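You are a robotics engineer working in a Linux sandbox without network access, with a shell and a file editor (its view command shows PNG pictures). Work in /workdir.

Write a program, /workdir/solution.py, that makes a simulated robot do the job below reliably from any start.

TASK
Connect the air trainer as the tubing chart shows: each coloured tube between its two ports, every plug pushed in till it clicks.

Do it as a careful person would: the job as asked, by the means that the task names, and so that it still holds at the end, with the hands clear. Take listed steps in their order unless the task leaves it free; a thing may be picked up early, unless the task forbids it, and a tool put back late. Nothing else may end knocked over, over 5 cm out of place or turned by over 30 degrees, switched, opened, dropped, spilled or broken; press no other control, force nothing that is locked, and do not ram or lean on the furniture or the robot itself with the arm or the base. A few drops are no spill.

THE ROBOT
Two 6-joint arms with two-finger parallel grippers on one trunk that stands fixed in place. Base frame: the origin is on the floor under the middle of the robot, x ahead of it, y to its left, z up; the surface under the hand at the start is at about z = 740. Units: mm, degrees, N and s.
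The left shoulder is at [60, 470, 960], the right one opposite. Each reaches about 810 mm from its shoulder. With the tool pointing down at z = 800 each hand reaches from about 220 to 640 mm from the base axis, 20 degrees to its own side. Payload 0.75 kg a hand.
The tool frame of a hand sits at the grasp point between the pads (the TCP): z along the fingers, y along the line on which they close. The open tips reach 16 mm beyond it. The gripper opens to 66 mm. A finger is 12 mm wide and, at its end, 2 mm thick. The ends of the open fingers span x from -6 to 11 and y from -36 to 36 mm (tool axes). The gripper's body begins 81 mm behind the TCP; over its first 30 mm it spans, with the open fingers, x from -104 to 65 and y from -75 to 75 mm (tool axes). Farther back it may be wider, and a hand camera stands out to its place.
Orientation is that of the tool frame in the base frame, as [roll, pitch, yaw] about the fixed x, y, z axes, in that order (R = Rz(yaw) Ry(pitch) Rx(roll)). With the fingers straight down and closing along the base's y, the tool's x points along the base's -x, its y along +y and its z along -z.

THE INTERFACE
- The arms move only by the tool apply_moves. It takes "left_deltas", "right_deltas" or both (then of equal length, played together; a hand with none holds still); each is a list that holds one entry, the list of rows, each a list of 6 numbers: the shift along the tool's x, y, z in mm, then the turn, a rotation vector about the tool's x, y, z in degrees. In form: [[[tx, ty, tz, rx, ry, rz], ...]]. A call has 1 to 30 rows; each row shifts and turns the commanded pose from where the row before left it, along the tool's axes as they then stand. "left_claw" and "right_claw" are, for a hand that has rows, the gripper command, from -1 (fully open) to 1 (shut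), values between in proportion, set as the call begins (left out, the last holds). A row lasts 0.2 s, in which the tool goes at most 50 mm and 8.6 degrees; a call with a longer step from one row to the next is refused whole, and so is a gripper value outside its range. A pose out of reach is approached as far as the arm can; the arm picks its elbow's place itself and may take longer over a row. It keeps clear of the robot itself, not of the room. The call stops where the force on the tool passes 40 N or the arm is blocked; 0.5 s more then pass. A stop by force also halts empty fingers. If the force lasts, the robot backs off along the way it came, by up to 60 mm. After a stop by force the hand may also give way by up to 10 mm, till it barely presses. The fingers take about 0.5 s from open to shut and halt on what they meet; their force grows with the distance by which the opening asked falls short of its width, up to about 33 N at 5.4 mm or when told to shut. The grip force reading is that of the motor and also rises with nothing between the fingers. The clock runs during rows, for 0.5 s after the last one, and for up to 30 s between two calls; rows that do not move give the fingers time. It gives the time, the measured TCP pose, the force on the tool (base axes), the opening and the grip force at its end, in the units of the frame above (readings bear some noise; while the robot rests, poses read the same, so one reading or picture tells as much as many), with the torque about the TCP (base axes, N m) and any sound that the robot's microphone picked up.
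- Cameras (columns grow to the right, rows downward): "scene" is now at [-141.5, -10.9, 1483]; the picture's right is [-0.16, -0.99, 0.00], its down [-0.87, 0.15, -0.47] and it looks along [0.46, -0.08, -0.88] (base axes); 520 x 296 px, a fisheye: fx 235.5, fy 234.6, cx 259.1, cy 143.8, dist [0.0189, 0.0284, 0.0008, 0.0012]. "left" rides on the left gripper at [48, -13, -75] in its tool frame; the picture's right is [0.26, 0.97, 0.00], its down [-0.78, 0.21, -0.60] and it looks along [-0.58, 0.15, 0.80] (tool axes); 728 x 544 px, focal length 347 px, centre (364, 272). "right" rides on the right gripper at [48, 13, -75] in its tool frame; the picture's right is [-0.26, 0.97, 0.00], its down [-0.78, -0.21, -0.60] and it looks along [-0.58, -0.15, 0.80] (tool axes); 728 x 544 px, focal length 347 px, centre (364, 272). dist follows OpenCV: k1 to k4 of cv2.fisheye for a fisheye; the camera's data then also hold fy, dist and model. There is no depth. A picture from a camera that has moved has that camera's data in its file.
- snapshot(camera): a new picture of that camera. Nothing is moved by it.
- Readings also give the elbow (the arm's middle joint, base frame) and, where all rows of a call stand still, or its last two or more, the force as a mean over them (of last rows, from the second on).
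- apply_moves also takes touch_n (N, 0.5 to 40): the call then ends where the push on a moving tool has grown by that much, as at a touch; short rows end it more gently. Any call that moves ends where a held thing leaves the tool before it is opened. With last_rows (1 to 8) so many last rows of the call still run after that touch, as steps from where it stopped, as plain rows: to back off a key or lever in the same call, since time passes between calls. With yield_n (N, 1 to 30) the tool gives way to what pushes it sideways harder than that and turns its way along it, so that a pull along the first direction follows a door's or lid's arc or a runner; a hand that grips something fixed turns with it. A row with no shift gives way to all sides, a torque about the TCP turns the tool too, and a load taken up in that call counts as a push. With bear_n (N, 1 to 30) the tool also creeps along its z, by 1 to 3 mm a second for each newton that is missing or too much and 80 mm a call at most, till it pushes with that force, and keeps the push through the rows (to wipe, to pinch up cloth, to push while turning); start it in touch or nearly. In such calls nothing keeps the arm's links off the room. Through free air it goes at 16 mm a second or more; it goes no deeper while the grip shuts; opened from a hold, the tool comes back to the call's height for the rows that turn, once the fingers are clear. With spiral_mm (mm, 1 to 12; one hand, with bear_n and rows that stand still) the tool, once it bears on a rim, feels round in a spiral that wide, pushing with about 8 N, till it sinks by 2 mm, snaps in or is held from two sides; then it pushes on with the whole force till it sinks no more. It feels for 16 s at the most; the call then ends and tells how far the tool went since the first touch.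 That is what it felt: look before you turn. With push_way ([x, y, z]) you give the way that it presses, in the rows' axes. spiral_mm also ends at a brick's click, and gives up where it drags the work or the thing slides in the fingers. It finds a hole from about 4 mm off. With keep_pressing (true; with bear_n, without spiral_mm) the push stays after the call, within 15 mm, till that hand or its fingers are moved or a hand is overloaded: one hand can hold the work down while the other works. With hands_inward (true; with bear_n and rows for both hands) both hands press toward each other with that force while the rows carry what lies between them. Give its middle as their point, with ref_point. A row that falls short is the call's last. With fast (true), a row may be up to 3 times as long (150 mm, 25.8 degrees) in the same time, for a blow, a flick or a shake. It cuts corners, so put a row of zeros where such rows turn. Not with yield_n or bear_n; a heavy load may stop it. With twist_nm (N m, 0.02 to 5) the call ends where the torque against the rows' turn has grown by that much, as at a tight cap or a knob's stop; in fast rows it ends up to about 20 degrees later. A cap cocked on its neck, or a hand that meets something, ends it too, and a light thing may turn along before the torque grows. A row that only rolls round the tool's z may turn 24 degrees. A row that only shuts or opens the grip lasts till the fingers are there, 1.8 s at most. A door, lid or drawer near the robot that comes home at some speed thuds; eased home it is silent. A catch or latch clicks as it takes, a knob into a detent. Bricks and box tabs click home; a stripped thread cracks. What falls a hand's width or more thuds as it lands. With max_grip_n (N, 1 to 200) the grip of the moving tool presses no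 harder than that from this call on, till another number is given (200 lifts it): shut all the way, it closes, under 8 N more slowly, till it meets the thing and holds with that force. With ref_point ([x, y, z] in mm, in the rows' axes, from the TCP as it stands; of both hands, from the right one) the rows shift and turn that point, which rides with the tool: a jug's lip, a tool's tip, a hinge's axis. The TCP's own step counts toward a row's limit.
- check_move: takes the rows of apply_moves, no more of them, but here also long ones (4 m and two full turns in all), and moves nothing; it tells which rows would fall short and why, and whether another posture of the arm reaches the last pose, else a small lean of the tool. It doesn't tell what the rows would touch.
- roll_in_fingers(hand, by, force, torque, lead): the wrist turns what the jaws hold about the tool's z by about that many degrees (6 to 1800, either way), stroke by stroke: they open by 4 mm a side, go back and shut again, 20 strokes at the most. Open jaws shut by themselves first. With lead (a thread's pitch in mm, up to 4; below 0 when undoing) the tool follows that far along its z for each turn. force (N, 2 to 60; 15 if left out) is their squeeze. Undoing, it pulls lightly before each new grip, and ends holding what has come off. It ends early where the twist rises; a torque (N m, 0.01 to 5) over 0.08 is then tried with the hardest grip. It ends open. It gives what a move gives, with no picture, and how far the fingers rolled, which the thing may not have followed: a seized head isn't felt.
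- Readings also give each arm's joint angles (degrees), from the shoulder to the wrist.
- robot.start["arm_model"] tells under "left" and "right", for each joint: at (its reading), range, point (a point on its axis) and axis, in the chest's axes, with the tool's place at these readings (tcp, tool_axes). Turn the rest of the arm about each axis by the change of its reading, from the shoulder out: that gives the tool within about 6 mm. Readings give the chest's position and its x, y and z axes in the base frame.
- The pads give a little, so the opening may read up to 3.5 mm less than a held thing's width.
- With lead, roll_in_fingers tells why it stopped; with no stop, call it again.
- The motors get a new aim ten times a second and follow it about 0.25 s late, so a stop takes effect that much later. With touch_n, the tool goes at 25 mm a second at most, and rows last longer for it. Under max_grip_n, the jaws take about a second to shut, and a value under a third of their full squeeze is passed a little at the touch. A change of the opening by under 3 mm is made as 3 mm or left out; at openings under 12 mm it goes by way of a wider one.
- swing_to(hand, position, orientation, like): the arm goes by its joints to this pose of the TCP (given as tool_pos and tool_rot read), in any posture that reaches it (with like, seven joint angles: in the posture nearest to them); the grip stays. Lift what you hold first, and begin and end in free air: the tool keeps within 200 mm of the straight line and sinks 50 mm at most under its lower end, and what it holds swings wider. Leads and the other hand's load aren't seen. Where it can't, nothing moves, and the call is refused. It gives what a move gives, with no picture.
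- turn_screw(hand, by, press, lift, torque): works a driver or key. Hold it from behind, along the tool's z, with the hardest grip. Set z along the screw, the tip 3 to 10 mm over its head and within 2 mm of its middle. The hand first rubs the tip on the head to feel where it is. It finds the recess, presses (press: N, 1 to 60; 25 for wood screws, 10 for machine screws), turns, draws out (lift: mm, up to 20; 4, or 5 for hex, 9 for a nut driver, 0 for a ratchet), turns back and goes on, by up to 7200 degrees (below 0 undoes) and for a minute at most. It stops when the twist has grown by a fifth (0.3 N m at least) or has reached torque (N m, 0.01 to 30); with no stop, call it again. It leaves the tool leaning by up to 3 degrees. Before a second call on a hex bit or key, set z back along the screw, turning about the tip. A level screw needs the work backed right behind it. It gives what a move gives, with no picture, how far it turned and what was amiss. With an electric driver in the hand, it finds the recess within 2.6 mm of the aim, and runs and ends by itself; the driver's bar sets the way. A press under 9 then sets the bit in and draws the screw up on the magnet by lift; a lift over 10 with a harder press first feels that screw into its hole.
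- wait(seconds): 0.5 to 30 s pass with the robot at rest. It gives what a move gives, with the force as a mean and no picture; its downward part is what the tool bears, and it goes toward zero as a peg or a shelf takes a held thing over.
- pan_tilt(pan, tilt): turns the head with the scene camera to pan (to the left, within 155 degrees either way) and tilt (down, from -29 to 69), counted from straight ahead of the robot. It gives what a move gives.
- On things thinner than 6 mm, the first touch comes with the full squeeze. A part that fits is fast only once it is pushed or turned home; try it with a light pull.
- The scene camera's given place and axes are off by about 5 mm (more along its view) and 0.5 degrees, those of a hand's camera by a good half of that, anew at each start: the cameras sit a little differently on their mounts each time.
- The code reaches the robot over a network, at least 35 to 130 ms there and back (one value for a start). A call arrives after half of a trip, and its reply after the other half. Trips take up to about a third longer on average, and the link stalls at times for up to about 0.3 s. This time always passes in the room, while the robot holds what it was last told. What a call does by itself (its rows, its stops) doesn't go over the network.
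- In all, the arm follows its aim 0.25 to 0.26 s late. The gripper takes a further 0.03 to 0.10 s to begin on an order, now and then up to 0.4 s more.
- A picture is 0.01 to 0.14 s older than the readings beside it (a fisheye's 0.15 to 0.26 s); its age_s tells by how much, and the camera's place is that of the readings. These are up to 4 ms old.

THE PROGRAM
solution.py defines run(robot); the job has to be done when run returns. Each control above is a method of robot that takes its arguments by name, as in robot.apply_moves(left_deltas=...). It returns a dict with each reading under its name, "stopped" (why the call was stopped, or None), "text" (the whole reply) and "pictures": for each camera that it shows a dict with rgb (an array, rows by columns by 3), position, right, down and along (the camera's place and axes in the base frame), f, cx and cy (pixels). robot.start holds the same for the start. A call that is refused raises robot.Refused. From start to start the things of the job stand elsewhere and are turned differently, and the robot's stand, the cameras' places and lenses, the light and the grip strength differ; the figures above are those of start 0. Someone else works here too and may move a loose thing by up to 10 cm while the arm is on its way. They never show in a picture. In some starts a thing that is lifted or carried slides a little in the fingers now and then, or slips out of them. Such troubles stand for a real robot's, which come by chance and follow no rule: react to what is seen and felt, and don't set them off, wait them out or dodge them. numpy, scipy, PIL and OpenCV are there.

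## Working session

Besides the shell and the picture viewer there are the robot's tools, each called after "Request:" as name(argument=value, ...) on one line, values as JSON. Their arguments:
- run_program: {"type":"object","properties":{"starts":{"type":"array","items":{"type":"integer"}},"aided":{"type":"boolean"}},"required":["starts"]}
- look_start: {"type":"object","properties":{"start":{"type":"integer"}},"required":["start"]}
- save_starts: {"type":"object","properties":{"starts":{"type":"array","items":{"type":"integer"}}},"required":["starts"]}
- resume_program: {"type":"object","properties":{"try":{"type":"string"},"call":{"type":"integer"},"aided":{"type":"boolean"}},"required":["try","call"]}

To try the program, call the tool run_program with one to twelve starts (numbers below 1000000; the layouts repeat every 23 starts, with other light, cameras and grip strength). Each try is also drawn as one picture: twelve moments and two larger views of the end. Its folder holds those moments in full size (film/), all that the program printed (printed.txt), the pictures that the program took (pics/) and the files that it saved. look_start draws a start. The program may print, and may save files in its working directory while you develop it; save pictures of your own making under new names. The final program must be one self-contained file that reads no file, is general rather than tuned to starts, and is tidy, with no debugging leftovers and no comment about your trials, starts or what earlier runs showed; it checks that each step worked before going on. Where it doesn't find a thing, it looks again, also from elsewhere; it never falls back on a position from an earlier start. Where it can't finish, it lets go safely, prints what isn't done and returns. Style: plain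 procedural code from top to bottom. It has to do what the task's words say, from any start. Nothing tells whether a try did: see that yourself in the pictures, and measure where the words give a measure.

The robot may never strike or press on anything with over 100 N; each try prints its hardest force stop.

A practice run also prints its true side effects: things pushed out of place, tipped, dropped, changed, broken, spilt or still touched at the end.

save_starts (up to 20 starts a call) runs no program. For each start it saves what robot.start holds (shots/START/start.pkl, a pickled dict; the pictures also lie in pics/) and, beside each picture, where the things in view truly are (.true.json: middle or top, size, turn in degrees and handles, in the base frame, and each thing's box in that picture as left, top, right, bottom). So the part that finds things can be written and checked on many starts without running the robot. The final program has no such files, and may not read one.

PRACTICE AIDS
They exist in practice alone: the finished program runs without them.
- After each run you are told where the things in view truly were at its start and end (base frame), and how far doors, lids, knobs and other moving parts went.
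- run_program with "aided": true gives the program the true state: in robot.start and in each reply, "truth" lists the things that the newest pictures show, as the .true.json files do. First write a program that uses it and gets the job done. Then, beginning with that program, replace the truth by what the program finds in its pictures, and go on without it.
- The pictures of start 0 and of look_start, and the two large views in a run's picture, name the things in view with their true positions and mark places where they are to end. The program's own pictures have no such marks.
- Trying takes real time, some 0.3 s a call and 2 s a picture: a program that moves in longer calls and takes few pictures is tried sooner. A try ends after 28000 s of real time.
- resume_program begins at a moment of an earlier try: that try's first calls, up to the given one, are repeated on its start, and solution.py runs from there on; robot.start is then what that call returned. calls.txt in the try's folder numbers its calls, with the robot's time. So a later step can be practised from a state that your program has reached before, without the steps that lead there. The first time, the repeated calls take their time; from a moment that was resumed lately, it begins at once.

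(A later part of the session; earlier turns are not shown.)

```bash
cd /workdir && cat src/a_head.py src/b_geom.py src/c_move.py
```

```text
"""Connect the air trainer as its tubing chart shows.

Each arm's errors are measured from the rings of the ports, and the chart is read. The plugs are found by their
colour and outline, and each is carried to its port, lined up by sight and pushed in till it clicks.
Units are mm, degrees and N. A pose is a pair (position, rotation matrix) in the base frame.
"""
import itertools

import cv2
import numpy as np
from scipy import ndimage

HANDS = ("left", "right")
JOINTS = [0, 1, 3, 4, 5, 6]
HAND_LENGTH = 200.0
UPPER_ARM_BEND = 11.24
TRUNK_FRONT = 176.0

# The trainer: its ports in a row from left to right, and how far left of its button each lies.
PORTS = ("AIR SUPPLY 6 bar", "AIR SUPPLY 3 bar", "START VALVE 1", "START VALVE 2", "MAIN VALVE 14",
         "MAIN VALVE 1", "MAIN VALVE 4", "MAIN VALVE 2", "CYLINDER A", "CYLINDER B")
PORT_Y = np.array([159.0, 104.9, 24.8, -26.2, -104.2, -150.2, -196.1, -242.1, -310.0, -415.7])
PORT_HEIGHT = 40.0
RING_RADIUS = 3.75
TABLE_Z = 740.0
TABLE_IN_FRONT = 335.0

# The tubes, in the order in which they are taken.
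COLOURS = ("green", "orange", "red", "yellow", "blue")

# A plug: its x runs from the middle of the eight-sided body towards the nipple.
PLUG_RADIUS = 7.5
BODY_END = 13.0
NIPPLE_END = 27.5
FERRULE_END = -21.5
SEATED = 14.7
SHORT_OF_HOME = SEATED - 1.2
PLUGS_APART = 12.0
PICKING_WIDTH = 26.0
TUBE_RADIUS = 3.0
TUBE_LENGTH = {"red": 430.0, "green": 270.0, "yellow": 270.0, "blue": 270.0, "orange": 270.0}
LONGEST_LIFTED = 300.0
TILTS = (13, 21, 28)
AWKWARD = 18.0
HUES = {"red": (-14, 2, 11), "orange": (12, 22, 35), "yellow": (36, 46, 62),
        "green": (115, 138, 160), "blue": (205, 218, 235)}

# From where the chart is looked at: how far aside and from how far. The camera sees past the fingers along SIGHT.
CHART_VIEWS = ((0, 370), (70, 320), (-70, 320), (0, 300), (140, 370), (-140, 370), (0, 440))
SIGHT = np.array([-0.22, 0.0, 1.0])

# From where a tube is looked at: how far behind its plug, how far aside and from what height.
TRACING_VIEWS = ((75, 0, 310), (100, 0, 380), (75, 70, 330), (75, -70, 330))

# What may be wrong: the trainer's place and turn, then for each arm the zeros of its joints and the
# shifts and turns of its base and its camera. SLACK is what is left over in a single picture.
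TRAINER_DOUBT = [150.0, 250.0, 2.0, 2.0]
ARM_DOUBT = [1.5, 1.2, 1.8, 3.5, 2.5, 2.0, 3.0, 3.0, 3.0, 0.4, 0.4, 0.4, 0.6, 0.6, 0.8, 0.25, 0.25, 0.25]
DOUBT = np.array(TRAINER_DOUBT + 2 * ARM_DOUBT)
SLACK = np.array([0.35, 0.35, 0.45, 0.08, 0.08, 0.08])
ERRORS_OF = {"left": slice(4, 22), "right": slice(22, 40)}

# How far each joint's aim must lead it before it slides.
FRICTION = np.array([0.31, 0.75, 0.48, 0.13, 0.14, 0.26])

# The joints' stiffness in N mm for a degree, and the most by which an aim may lead the first joint.
STIFFNESS = np.array([1260.0, 3500.0, 3500.0, 800.0, 1050.0, 190.0])
LONGEST_LEAD = 6.0

DEGREE = np.pi / 180
UP = np.array([0.0, 0.0, 1.0])


# ---------------------------------------------------------------- geometry

def turn(*vector):
    """The rotation matrix of a rotation vector in degrees."""
    return cv2.Rodrigues(np.array(vector, float) * DEGREE)[0]


def turn_vector(rotation):
    return cv2.Rodrigues(rotation)[0][:, 0] / DEGREE


def compose(first, second):
    return first[0] + first[1] @ second[0], first[1] @ second[1]


def invert(pose):
    return -pose[1].T @ pose[0], pose[1].T


def nudge(pose, step):
    """The pose after a shift and a turn about its own origin, both in outer axes."""
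    return pose[0] + step[:3], turn(*step[3:]) @ pose[1]


def difference(pose, other):
    """The step that nudges the other pose onto this one."""
    return np.r_[pose[0] - other[0], turn_vector(pose[1] @ other[1].T)]


def shifted(pose, x=0.0, y=0.0, z=0.0):
    return pose[0] + np.array([x, y, z]), pose[1]


def place(pose, points):
    return np.asarray(points, float) @ pose[1].T + pose[0]


def square_up(matrix):
    left, _, right = np.linalg.svd(matrix)
    return left @ right


def tool_turn(heading, tilt, roll=0.0):
    """Fingers down, tilted so that they point towards the heading, then rolled about the heading."""
    return turn(0, 0, heading) @ turn(roll, 0, 0) @ turn(0, -tilt, 0) @ np.diag([-1.0, 1.0, -1.0])


def heading_of(pose):
    return np.arctan2(pose[1][1, 0], pose[1][0, 0]) / DEGREE


def wrap(angle):
    return (angle + 180) % 360 - 180


# ---------------------------------------------------------------- the arms' geometry

def chain(arm, angles):
    """The tool's pose at these joint angles, with the axis of each joint and a point on it."""
    rotation, shift = np.eye(3), arm["chest"]
    axes, points = np.empty((6, 3)), np.empty((6, 3))
    for k in range(6):
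        axis, point = arm["axes"][k], arm["points"][k]
        axes[k], points[k] = rotation @ axis, rotation @ point + shift
        rotation = rotation @ cv2.Rodrigues(axis * ((angles[k] - arm["zero"][k]) * DEGREE))[0]
        shift = points[k] - rotation @ point
    return compose((shift, rotation), arm["tool"]), axes, points


def twists(axes, points, position):
    """How a frame at this position shifts and turns for one degree about each of the axes."""
    return np.vstack([np.cross(axes, position - points).T * DEGREE, axes.T])


def solve_joints(arm, pose, angles):
    """The joint angles near the given ones that read as this pose."""
    weight = np.array([1.0, 1.0, 1.0, 3.0, 3.0, 3.0])
    for _ in range(25):
        tool, axes, points = chain(arm, angles)
        miss = difference(pose, tool) * weight
        if np.abs(miss).max() < 0.02:
            break
        slope = twists(axes, points, tool[0]) * weight[:, None]
        step = np.linalg.solve(slope.T @ slope + 1e-3 * np.eye(6), slope.T @ miss)
        angles = angles + step * min(1.0, 20 / np.abs(step).max())
    return angles


def base_error(arm, errors):
    """The transform from where the arm's base is said to be to where it is."""
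    rotation = turn(*errors[9:12])
    return arm["shoulder"] + errors[6:9] - rotation @ arm["shoulder"], rotation


def true_tool(job, hand, angles):
    arm, errors = job[hand], job["errors"][ERRORS_OF[hand]]
    return compose(base_error(arm, errors), chain(arm, angles + errors[:6])[0])


def posture(job, hand, pose):
    """The joint angles for a true pose, with the elbow up and the wrist bent down. None if out of reach."""
    arm = job[hand]
    pose = compose(invert(base_error(arm, job["errors"][ERRORS_OF[hand]])), pose)
    upper, fore = np.linalg.norm(arm["points"][[2, 4]] - arm["points"][[1, 2]], axis=1)
    x, y, z = pose[0] - HAND_LENGTH * pose[1][:, 2] - arm["shoulder"]
    far = np.sqrt(x * x + y * y + z * z)
    if not 150 < far < upper + fore - 3:
        return None
    swing, slope = np.arctan2(y, x) / DEGREE, np.arccos(z / far) / DEGREE
    shoulder = slope - np.arccos((upper ** 2 + far ** 2 - fore ** 2) / (2 * upper * far)) / DEGREE - UPPER_ARM_BEND
    forearm = slope + np.arccos((fore ** 2 + far ** 2 - upper ** 2) / (2 * fore * far)) / DEGREE
    wrist = (turn(0, 0, swing) @ turn(0, forearm, 0)).T @ pose[1]
    roll, bend, spin = np.array([np.arctan2(wrist[1, 2], wrist[0, 2]), np.arccos(min(wrist[2, 2], 1.0)),
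                                 np.arctan2(wrist[2, 1], -wrist[2, 0])]) / DEGREE
    way = np.sign(arm["axes"][0][2])
    return np.array([way * swing, shoulder, forearm - shoulder, way * roll, bend, way * spin])


def strain(job, hand, pose):
    """How awkward a true pose is for an arm: 0 when easy, infinite near its limits or a straight wrist."""
    angles = posture(job, hand, pose)
    if angles is None:
        return np.inf
    _, shoulder, elbow, roll, bend, spin = angles - job["errors"][ERRORS_OF[hand]][:6]
    excess = np.array([(shoulder - 54) / 13, (55 - elbow) / 25, (elbow - 135) / 20, (abs(roll) - 60) / 60,
                       (28 - bend) / 18, (bend - 105) / 15, (abs(spin) - 140) / 28])
    return np.inf if excess.max() > 1 else 6 * np.sum(np.maximum(excess, 0) ** 2)


def joints_for(job, hand, pose):
    """The joint readings at which the tool truly has this pose."""
    arm, errors = job[hand], job["errors"][ERRORS_OF[hand]]
    angles = posture(job, hand, pose)
    if angles is None:
        raise RuntimeError(f"the {hand} arm can't reach {np.round(pose[0])}")
    return solve_joints(arm, compose(invert(base_error(arm, errors)), pose), angles) - errors[:6]


def true_camera(job, errors, view):
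    """A view's camera pose under these errors, and how it changes with each of them."""
    arm, own = job[view["hand"]], errors[ERRORS_OF[view["hand"]]]
    tool, axes, points = chain(arm, view["angles"] + own[:6])
    tool = compose(base_error(arm, own), tool)
    camera = compose(tool, nudge(arm["mount"], own[12:]))
    shift = np.eye(6, 3)
    slope = np.zeros((6, len(errors)))
    slope[:, ERRORS_OF[view["hand"]]] = np.hstack([
        twists(axes, points, camera[0]), shift, twists(np.eye(3), points[1], camera[0]),
        shift @ tool[1], np.roll(shift, 3, axis=0) @ tool[1]])
    return camera, slope


def read_tool(reply, hand):
    roll, pitch, yaw = reply[hand + "_tool_rot"]
    return np.array(reply[hand + "_tool_pos"], float), turn(0, 0, yaw) @ turn(0, pitch, 0) @ turn(roll, 0, 0)


def read_camera(picture):
    axes = np.array([picture["right"], picture["down"], picture["along"]], float).T
    return np.array(picture["position"], float), square_up(axes)


def describe_arm(start, hand):
    model = start["arm_model"][hand]
    axes = np.array(model["axis"], float)[JOINTS]
    tool = read_tool(start, hand)
    mount = compose(invert(tool), read_camera(start["pictures"][hand]))
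    zero = np.array(model["at"], float)[JOINTS]
    arm = {"chest": np.array(start["chest position"], float), "zero": zero,
           "axes": axes / np.linalg.norm(axes, axis=1, keepdims=True), "points": np.array(model["point"], float)[JOINTS],
           "tool": (np.array(model["tcp"], float), square_up(np.array(model["tool_axes"], float).T)),
           "read_mount": mount, "mount": mount, "drift": np.zeros(6), "opening": start[hand + "_grip_width"],
           "parked": False, "load": None}
    arm["shoulder"] = arm["chest"] + arm["points"][1]
    arm["aim"] = arm["angles"] = solve_joints(arm, tool, zero)
    return arm


# ---------------------------------------------------------------- moving

def take_readings(job, reply):
    job["clicks"] += any(sound in str(reply.get("heard")) for sound in ("snap", "click"))
    for hand in HANDS:
        arm = job[hand]
        rough = np.array(reply[hand + "_joint angles"], float)[JOINTS]
        arm["angles"] = solve_joints(arm, read_tool(reply, hand), rough)
        arm["opening"] = reply[hand + "_grip_width"]
        arm["force"] = np.array(reply[hand + "_force"], float)


def tool_pose(job, hand):
    return true_tool(job, hand, job[hand]["angles"])


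def rows_between(arm, start, end, stride):
    """The rows that take the joints' aims evenly from start to end, each about a stride long at most."""
    count = int(np.abs(end - start).max() / 9) + 1
    while True:
        poses = [chain(arm, angles)[0] for angles in np.linspace(start, end, count + 1)]
        steps = [compose(invert(pose), following) for pose, following in zip(poses, poses[1:])]
        rows = np.array([np.r_[shift, turn_vector(rotation)] for shift, rotation in steps])
        excess = (np.linalg.norm(rows.reshape(-1, 2, 3), axis=2) / [stride, 8.0]).max()
        if excess <= 1:
            return rows.tolist()
        count = int(count * excess) + 1


def send_aims(job, hand, aims, stride=40.0, opening=None):
    """Command the joints through these aims. Tells whether they got through."""
    arm = job[hand]
    rows = []
    for aim in aims:
        rows += rows_between(arm, arm["aim"], aim, stride)
        arm["aim"] = aim
    claw = {} if opening is None else {hand + "_claw": float(np.clip(1 - opening / 33, -1, 1))}
    for first in range(0, len(rows), 30):
        reply = job["robot"].apply_moves(**{hand + "_deltas": [rows[first:first + 30]]}, **claw)
        take_readings(job, reply)
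        if reply["stopped"]:
            arm["aim"], arm["drift"] = arm["angles"], np.zeros(6)
            return False
        if "out of reach" in reply["text"]:
            arm["aim"] = arm["angles"] + arm["drift"]
            return False
    return True


def move(job, hand, *poses, stride=40.0, opening=None, free=True):
    """Take the tool through these true poses, with each joint's aim leading it by its friction.

    What a move through free air misses by is learnt for the next ones. Tells if it got through."""
    arm = job[hand]
    angles = arm["angles"]
    lead, aims = arm["aim"] - angles - arm["drift"], []
    for pose in poses:
        last, angles = angles, joints_for(job, hand, pose)
        sliding = np.clip(np.abs(angles - last) / 0.12, 0, 1)
        lead = sliding * np.sign(angles - last) * FRICTION + (1 - sliding) * np.clip(lead, -0.8 * FRICTION, 0.8 * FRICTION)
        aims.append(angles + lead + arm["drift"])
    if not send_aims(job, hand, aims, stride, opening):
        return False
    if free:
        arm["drift"] = np.clip(arm["drift"] + 0.35 * sliding * np.clip(angles - arm["angles"], -1, 1), -1.8, 1.8)
    return True


def set_fingers(job, hand, opening):
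    send_aims(job, hand, [job[hand]["aim"]], opening=opening)


def side_of(hand):
    return 1 if hand == "left" else -1


def rise(job, hand, height):
    """Go straight up to this height over the table, leaning towards the shoulder if the arm is too short."""
    position, rotation = tool_pose(job, hand)
    for lean in (0.0, 0.02, 0.05, 0.1):
        pose = np.r_[(position + lean * (job[hand]["shoulder"] - position))[:2], table_height(job) + height], rotation
        if pose[0][2] > position[2] + 10 and posture(job, hand, pose) is not None:
            move(job, hand, pose, stride=25.0)
            return


def park(job, hand):
    """Take a hand up and out of the other one's way."""
    if not job[hand]["parked"]:
        rise(job, hand, 130.0)
        move(job, hand, (np.array([400.0, 450.0 * side_of(hand), 1000.0]), tool_turn(0, -5)))
        job[hand]["parked"] = True


def travel(job, hand, *poses, opening=None):
    """Take an empty hand to these poses over everything that is on the table."""
    park(job, HANDS[hand == "left"])
    job[hand]["parked"] = False
    for height in (110.0, 170.0):
        if np.linalg.norm(difference(poses[0], tool_pose(job, hand))[[0, 1, 5]]) > 25:
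            rise(job, hand, height)
        if move(job, hand, *poses, opening=opening):
            return
    raise RuntimeError(f"the {hand} hand was stopped on its way")
```

```bash
cd /workdir && cat src/f_plan.py src/h_job.py
```

```text
# ---------------------------------------------------------------- choosing what to do

def grip_for(tilt):
    """Where a plug taken off the table at this tilt lies in the tool's frame."""
    depth = 15.5 - (6.2 - 5.5 * abs(np.sin(tilt * DEGREE))) / np.cos(tilt * DEGREE)
    return np.array([2.5, 0.0, depth]), tool_turn(0, tilt).T


def tilt_of(grip):
    return np.arcsin(grip[1][2, 0]) / DEGREE


def level(plug):
    return plug[0], turn(0, 0, heading_of(plug))


def hand_points():
    """Points on the surface of the half-open fingers and the gripper's body."""
    fingers = [(x, y * (14 + 0.6 * back), 15.5 - back) for back in range(0, 97, 12) for y in (-1, -0.5, 0.5, 1)
               for x in (-1.9 - 0.35 * back, 8 + 0.28 * back)]
    around = np.arange(0, 360, 30) * DEGREE
    return np.array(fingers + [(85 * np.cos(a) - 20, 75 * np.sin(a), z) for a in around for z in (-81, -111)])


HAND_POINTS = hand_points()


def trunk_gap(job, hand, tool):
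    """How far a hand at this true pose stays off the trunk, also by the readings that the robot goes by."""
    gap = place(tool, HAND_POINTS)[:, 0].min() - TRUNK_FRONT
    angles = posture(job, hand, tool) if 0 < gap < 30 else None
    if angles is None:
        return gap
    read = chain(job[hand], angles - job["errors"][ERRORS_OF[hand]][:6])[0]
    return min(gap, place(read, HAND_POINTS)[:, 0].min() - TRUNK_FRONT)


def pose_cost(job, hand, tool):
    """The strain of a tool pose; infinite where the hand would touch the robot's trunk or the trainer."""
    cost = strain(job, hand, tool)
    if cost == np.inf or trunk_gap(job, hand, tool) < 0:
        return np.inf
    x, y, z = place(compose(invert(trainer_pose(job["errors"])), tool), HAND_POINTS).T
    inside = (x > -6) & (z < -28) | (x > -2) & (z < 12) | (x > 6) & (z < 40) | (x > 18) & (z < 70)
    return np.inf if np.any(inside & (y > -540) & (y < 215)) else cost


def meets_plug(job, tool):
    """Whether a hand that comes down to this pose would meet a plug that stands in its port."""
    x, y, z = place(compose(invert(trainer_pose(job["errors"])), tool), HAND_POINTS).T
    low = y[(x > SEATED - NIPPLE_END + FERRULE_END - 4) & (z < PLUG_RADIUS + 5)]
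    return np.any(np.abs(low[:, None] - PORT_Y[list(job["filled"])]) < PLUG_RADIUS + 6)


def holding_cost(job, hand, plug, grip):
    tool = compose(plug, invert(grip))
    return pose_cost(job, hand, tool) + 0.3 * strain(job, hand, shifted(tool, z=60))


def taking_cost(job, hand, plug, grip):
    return np.inf if meets_plug(job, compose(plug, invert(grip))) else holding_cost(job, hand, plug, grip)


def pinching_cost(job, hand, tool):
    return np.inf if meets_plug(job, tool) else pose_cost(job, hand, tool)


def wrist_turn(job, hand, first, last):
    """How far the tool turns about the vertical as the joints take it from one pose to another."""
    spins = []
    for tool in (first, last):
        x, y, _ = tool[0] - HAND_LENGTH * tool[1][:, 2] - job[hand]["shoulder"]
        swing = np.arctan2(y, x) / DEGREE
        spins.append(swing + wrap(heading_of(tool) + 180 - swing))
    return spins[1] - spins[0]


def unwound(job, heading, port):
    """A tube end's heading, counted so that turning it back to zero leaves no loop in the tube."""
    return wrap(heading - 60 * side_of_port(job, port)) + 60 * side_of_port(job, port)


def best_roll(job, hand, port, grip):
    """The cost of pushing a plug held like this into a port, and the best roll about its axis for that."""
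    tilt = tilt_of(grip)
    if not -3 < tilt < 44:
        return np.inf, 0
    costs = [(holding_cost(job, hand, at_port(job, port, 14, roll), grip)
              + 0.3 * strain(job, hand, compose(at_port(job, port, -50, roll), invert(grip))) + (roll / 14) ** 2, roll)
             for roll in (0, 10, -10, 20, -20)]
    cost, roll = min(costs)
    return cost + ((tilt - 21) / 8) ** 2, roll


def known_covered(job, plug):
    return any(np.linalg.norm((plug[0] - spot)[:2]) < 7 for spot in job["covered"])


def direct_ways(job, plug, port):
    """The ways, each as (cost, hand, tilt), to take a plug from the table straight to its port."""
    ways = []
    for hand, tilt in itertools.product(HANDS, TILTS):
        grip = grip_for(tilt)
        cost = taking_cost(job, hand, plug, grip) + best_roll(job, hand, port, grip)[0]
        turned = wrist_turn(job, hand, *(compose(pose, invert(grip)) for pose in (plug, at_port(job, port, 0, 0))))
        if cost < np.inf and abs(turned + unwound(job, heading_of(plug), port)) < 120:
            ways.append((cost + 3 * job["failures"].count((port, hand, tilt)), hand, tilt))
    return ways


def pair_up(job, colour, plugs):
    """Each loose plug with its port. The one that leads as the tube goes to its ports comes first."""
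    ports, points = open_ports(job, colour), port_points(job["errors"])
    if len(plugs) < len(ports):
        ports = [ports[int(plugs[0][0][1] > points[ports, 1].mean()) - 1]]
    leftward = np.cross(UP, sum(plug[1][:, 0] for plug in plugs) + [1, 0, 0])
    pairs = list(zip(sorted(plugs, key=lambda plug: -place(plug, [FERRULE_END, 0, 0]) @ leftward), ports))
    return pairs if sum(points[port, 1] - plug[0][1] for plug, port in pairs) > 0 else pairs[::-1]


def lies_badly(job, colour, pairs):
    """Whether a short tube had better be laid out afresh before its first plug is taken."""
    if len(pairs) < 2 or TUBE_LENGTH[colour] > LONGEST_LIFTED:
        return False
    stretch = np.linalg.norm(port_points(job["errors"])[pairs[0][1]] - pairs[1][0][0])
    return stretch > TUBE_LENGTH[colour] + 20 or not all(direct_ways(job, *pair) for pair in pairs)


# ---------------------------------------------------------------- choosing how to shift a tube

FINGERTIPS = np.vstack([finger_corners(10, side)[:4] for side in (1, -1)])
LEANS = sorted(itertools.product(range(-40, 41, 10), range(-30, 31, 10)), key=lambda lean: np.hypot(*lean))


def pinch_pose(job, hand, point, heading, height, best_tilt=0.0, leeway=20.0):
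    """The cost and the easiest pose of a hand that pinches a tube of this heading so high over a point."""
    best = np.inf, None
    for tilt, roll in LEANS:
        cost = ((tilt - best_tilt) / leeway) ** 2 + (roll / (10 if height < 5 else 20)) ** 2
        if cost < best[0]:
            rotation = tool_turn(heading, tilt, roll)
            tips = FINGERTIPS @ rotation.T
            tool = np.r_[point[:2] - tips.mean(axis=0)[:2], table_height(job) + height - tips[:, 2].min()], rotation
            if trunk_gap(job, hand, tool) > 3:
                best = min(best, (cost + pinching_cost(job, hand, tool), tool), key=lambda each: each[0])
    return best


def carrying_pose(job, pinch, point, share):
    """The cost and the pose of a pinch that is taken to (x, y, height) and through this share of its turn.

    The hand keeps the tilt at which it took the tube as far as it can, so that the ends hang evenly."""
    tilt = np.arcsin(pinch["tool"][1][:, 2] @ turn(0, 0, pinch["heading"])[:, 0]) / DEGREE
    return pinch_pose(job, pinch["hand"], point, pinch["heading"] + share * pinch["turned"], point[2], tilt, 10.0)


def place_cost(job, colour, view, path, step):
    """How much speaks against pinching a traced tube at this step: trainer, trunk, other tubes, failed tries."""
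    point, failures = path[step][0], job["failures"].count((colour, step // 5))
    if point[0] > trainer_pose(job["errors"])[0][0] - 45 or failures > 1:
        return np.inf
    hidden = colour_share(view, colour, point[None, None]).item() < 0.4
    cramped = max(0.0, TRUNK_FRONT + 30 - point[0])
    return 60 * clutter(view, colour, point, 12, 12) + 10 * hidden + 0.7 * cramped + 4 * failures


def pinches_at(job, path, step, cost):
    """The ways to pinch a traced tube at this step, for each hand and way round of its fingers."""
    pinches = []
    for hand, flip in itertools.product(HANDS, (0, 180)) if cost < np.inf else ():
        heading = heading_of(path[step]) + flip
        ease, tool = pinch_pose(job, hand, path[step][0], heading, 0)
        if tool is not None:
            pinches.append({"cost": cost + ease, "hand": hand, "flip": flip, "heading": heading, "tool": tool,
                            "step": step, "stretch": path[step - 4:step + 5]})
    return pinches


def lifting_pinches(job, colour, view, path, port, last_crossing):
    """The best places to lift a tube that was traced from a loose plug.

    A short loose tube is taken by its middle, so that it hangs as a U; otherwise a tube is taken near the plug,
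    and past the last step where it goes under another tube, through which it would else be threaded."""
    length = TUBE_LENGTH[colour]
    liftable = length <= LONGEST_LIFTED and len(open_ports(job, colour)) == 2
    pinches = []
    for step in range(10, len(path) - 4, 2):
        along, heading = 4.0 * step, heading_of(path[step])
        whole = liftable and abs(along - length / 2) < 30
        if whole:
            cost, hang, turned = abs(along - length / 2) / 8, max(along, length - along), wrap(180 - 2 * heading) / 2
        else:
            cost, hang = 12 * liftable + abs(along - 65) / 15 if along < 130 else np.inf, along
            turned = 45 * side_of_port(job, port) - unwound(job, heading + 180, port)
            cost += AWKWARD * (step < last_crossing)
        pinches += [dict(pinch, whole=whole, turned=turned, hang=hang + NIPPLE_END - FERRULE_END)
                    for pinch in pinches_at(job, path, step, cost + place_cost(job, colour, view, path, step))]
    pinches.sort(key=lambda pinch: -pinch["cost"])
    return list({(pinch["hand"], pinch["flip"], pinch["whole"]): pinch for pinch in pinches}.values())


def nearest_laid(job):
    """The least x at which a tube is let go: well off the trunk and the table's front edge."""
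    return max(TRUNK_FRONT + 49, trainer_pose(job["errors"])[0][0] - TABLE_IN_FRONT + 38)


def laying_points(job, pinch, landing, port):
    """Where the fingertips go, each as (x, y, height), to set a hanging plug on a landing and draw it flat."""
    way = 0.0 if pinch["whole"] else 45 * side_of_port(job, port) * DEGREE
    run = 0.92 * pinch["hang"] if pinch["whole"] else pinch["hang"] + 8
    first = np.r_[landing[:2], pinch["hang"] - 10]
    last = np.array([landing[0] - run * np.cos(way), landing[1] - run * np.sin(way), 10.0])
    return np.vstack([first + 55 * UP, np.linspace(first, last, 5)])


def landings(job, colour, pinch, port):
    """The places, each with its cost, on which a pinched tube's plug can be set down on the way to its port."""
    ports, front = port_points(job["errors"]), trainer_pose(job["errors"])[0][0]
    target = ports[ports_of(job, colour) if pinch["whole"] else [port], 1].mean()
    fixed = [place(plug, [FERRULE_END, 0, 0]) - table_height(job) * UP for plug in seated_plugs(job, colour)]
    slack = TUBE_LENGTH[colour] - 4 * pinch["step"] - 25
    places = []
    for back, aside in itertools.product((85, 70, 105, 125, 165), sorted(range(-400, 401, 20), key=abs)):
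        landing = np.array([front - back, target + aside, table_height(job)])
        cost = abs(aside) / 25 + abs(back - 85) / 20
        points = laying_points(job, pinch, landing, port)[[0, -1]]
        taut = any(np.linalg.norm(points - end, axis=1).max() > slack for end in fixed)
        if taut or points[1, 0] < nearest_laid(job) or cost > min([each[0] for each in places], default=np.inf) + 6:
            continue
        for point in points:
            ease, tool = carrying_pose(job, pinch, point, 1.0)
            cost += 0.3 * ease
        if cost < np.inf and abs(wrist_turn(job, pinch["hand"], pinch["tool"], tool) - pinch["turned"]) < 120:
            places.append((cost, landing))
    return sorted(places, key=lambda each: each[0])


# ---------------------------------------------------------------- the job

def connect(job, colour, plug, port, hand, tilt):
    """Take a plug from the table and push it into its port. Tells whether it clicked; the hand ends empty."""
    grip = pick_up(job, hand, colour, plug, grip_for(tilt))
    if grip is None:
        print('   FAILED stuck')  # DEBUG
        return False
    job["plugs"][colour] = [note for note in job["plugs"][colour] if note["plug"] is not plug]
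    cost, roll = best_roll(job, hand, port, grip)
    if cost == np.inf or not carry(job, hand, at_port(job, port, -55, roll), grip):
        set_aside(job, hand)
        print('   FAILED stuck')  # DEBUG
        return False
    if not plug_in(job, hand, colour, port, grip, roll):
        set_aside(job, hand)
        check_ports(job, [port])
        print('   FAILED missed')  # DEBUG
        return False
    job["filled"].add(port)
    let_go(job, hand)
    return True


def free_tube(job, colour, pairs):
    """Move a tube whose plugs can't be taken as they lie, by the gentlest means first. Tells if there was one."""
    dragging = job["tries"][colour][-2:] != ["dragged", "dragged"]
    return (dragging and any(known_covered(job, plug) and draw_clear(job, colour, plug) for plug, _ in pairs)
            or any(shift_tube(job, colour, *pair, AWKWARD) for pair in pairs)
            or dragging and draw_out(job, colour)
            or any(shift_tube(job, colour, *pair) for pair in pairs))


def advance(job, colour):
    """Take one loose plug of a tube to its port, or lay the tube so that it can be. Tells if there was a way."""
    save(job, 'c%d' % job['robot'].n)  # DEBUG
    plugs, tries = find_loose(job, colour), job["tries"][colour]
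    if not plugs:
        print(colour, 'NOT FOUND')  # DEBUG
        return draw_out(job, colour)
    pairs = pair_up(job, colour, plugs)
    ways = sorted([(known_covered(job, pair[0]), cost + 20 * rank, *pair, hand, tilt) for rank, pair in enumerate(pairs)
                   for cost, hand, tilt in direct_ways(job, *pair)], key=lambda way: way[:2])
    print(colour, 'call', job["robot"].n, [(p[0].round(), round(heading_of(p)), port) for p, port in pairs], [(w[0], round(w[1], 1), *w[3:]) for w in ways[:1]])  # DEBUG
    if not ways or ways[0][0] or tries[-2:] == ["failed", "failed"]:
        if free_tube(job, colour, pairs):
            return True
    elif tries.count("shifted") < 3 and lies_badly(job, colour, pairs):
        if any(shift_tube(job, colour, *pair) for pair in pairs):
            return True
    if ways:
        _, _, plug, port, hand, tilt = ways[0]
        job["failures"].append((port, hand, tilt))
        tries.append("connected" if connect(job, colour, plug, port, hand, tilt) else "failed")
    return bool(ways)


def plug_depth(job, view, port):
    """How deep a view shows the right plug in a port: zero if the port is bare, None if the view doesn't tell."""
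    colour = job["chart"][port]
    fits = [fit_plug(job, view, colour, at_port(job, port, depth, 0), (15, 1, 1, 15, 2, 2), (6, 4, 3, 3, 3))
            for depth in (SEATED, 11.5, 8.5, 5.5, 2.5)]
    plug, match, visible = max(fits, key=lambda fit: fit[1])
    tip = (place(plug, [NIPPLE_END, 0, 0]) - port_points(job["errors"])[port]) @ trainer_pose(job["errors"])[1]
    if match > 0.6 and visible > 0.5 and tip[0] > 1 and np.hypot(*tip[1:]) < 4:
        return tip[0]
    plug = at_port(job, port, SEATED, 0)
    in_sight = visible_outline(job, view, plug, False)[2] > 0.6
    return 0.0 if in_sight and overlap(view, colour, plug) < 0.2 else None


def see_depths(job, ports, height, aside):
    """How deep the plugs stand in some neighbouring ports, measured against the other plugs in the picture."""
    view = overlook(job, port_points(job["errors"])[[ports[0], ports[-1]]].mean(axis=0) + [-15, aside, 0], height)
    if view is None:
        return {}
    show(job, view, 'red', 'check')  # DEBUG
    around = [port for port in job["filled"] if PORT_Y[ports[-1]] - 90 < PORT_Y[port] < PORT_Y[ports[0]] + 90]
    depths = {port: plug_depth(job, view, port) for port in set(ports + around)}
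    home = [depth for depth in depths.values() if depth and depth > 9]
    error = np.median(home) - SEATED if len(home) > 2 else 0.0
    print('   check', ports, {p: d and round(float(d), 1) for p, d in depths.items()})  # DEBUG
    return {port: depths[port] and max(depths[port] - error, 1.0) for port in ports if depths[port] is not None}


def push_again(job, port, depth):
    """Take hold of a plug that stands part way in its port and push it home.

    One that is still latched goes home without a click, so it is put in afresh only at the second try."""
    colour, grip, again = job["chart"][port], grip_for(TILTS[1]), port in job["unsure"]
    job["filled"].add(port)
    job["unsure"].add(port)
    (_, roll), hand = min((best_roll(job, hand, port, grip), hand) for hand in HANDS)
    tool = compose(at_port(job, port, depth, roll), invert(grip))
    travel(job, hand, shifted(tool, -40, 0, 90), shifted(tool, -10, 0, 45), opening=PICKING_WIDTH)
    reach_down(job, hand, tool)
    grip = measure_grip(job, hand, colour, look(job, hand), grip) if holds_plug(job, hand) else None
    if grip is not None and not push_home(job, hand, port, grip, roll) and again:
        draw_back(job, hand, port, grip, roll)
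        job[hand]["load"] = colour
        if not plug_in(job, hand, colour, port, grip, roll):
            set_aside(job, hand)
            return
    let_go(job, hand)


def check_ports(job, ports):
    """Look whether these ports hold their plugs, again from elsewhere if in doubt, and push home what isn't."""
    depths = {}
    for height, aside in ((240.0, 0.0), (190.0, 25.0), (190.0, -25.0)):
        left = [port for port in ports if 0 < depths.get(port, 1.0) < SHORT_OF_HOME]
        while left:
            near = [port for port in left if PORT_Y[left[0]] - PORT_Y[port] < 190]
            depths.update(see_depths(job, near, height, aside))
            left = left[len(near):]
    for port, depth in depths.items():
        if depth == 0:
            port in job["filled"] and print('   NOT SEATED', port, depth)  # DEBUG
            job["filled"].discard(port)
            job["unsure"].discard(port)
            job["hints"][job["chart"][port]].append(at_port(job, port, -50, 0)[0])
        elif depth < SHORT_OF_HOME or port not in job["filled"]:
            print('   NOT SEATED', port, depth)  # DEBUG
            push_again(job, port, depth)
        else:
            job["unsure"].discard(port)


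def clear_hands(job):
    """Lay down what a hand still holds and take both hands away."""
    for hand in HANDS:
        if job[hand]["load"] is not None:
            set_aside(job, hand)
        park(job, hand)


def attempt(job, step, *details):
    """Do one step of the job. If an arm can't go on with it, say so and clear the hands."""
    try:
        return step(job, *details)
    except (RuntimeError, job["robot"].Refused) as trouble:
        print("Broke off a step:", trouble)
        clear_hands(job)
        return True


def missing(job):
    return [port for port in range(len(PORTS)) if port not in job["filled"] or port in job["unsure"]]


def connect_all(job):
    """Go through the tubes and check all ports, and again for what is still missing."""
    for _ in range(5):
        job["failures"] = []
        for colour in COLOURS:
            for _ in range(9):
                if not open_ports(job, colour) or not attempt(job, advance, colour):
                    break
        save(job, 'c%d' % job['robot'].n)  # DEBUG
        attempt(job, check_ports, list(range(len(PORTS))))
        if not missing(job):
            return


def run(robot):
    job = new_job(robot)
    robot.job = job  # DEBUG
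    try:
        get_bearings(job)
        print('trainer', trainer_pose(job['errors'])[0], job['errors'][3])  # DEBUG
        job["chart"] = read_chart(job)
        connect_all(job)
        clear_hands(job)
    except (RuntimeError, robot.Refused) as trouble:
        print("Had to give up:", trouble)
    for port in missing(job):
        print(f"Not done: no plug has clicked home in {PORTS[port]}.")
    if not missing(job):
        print("All five tubes are connected.")
```

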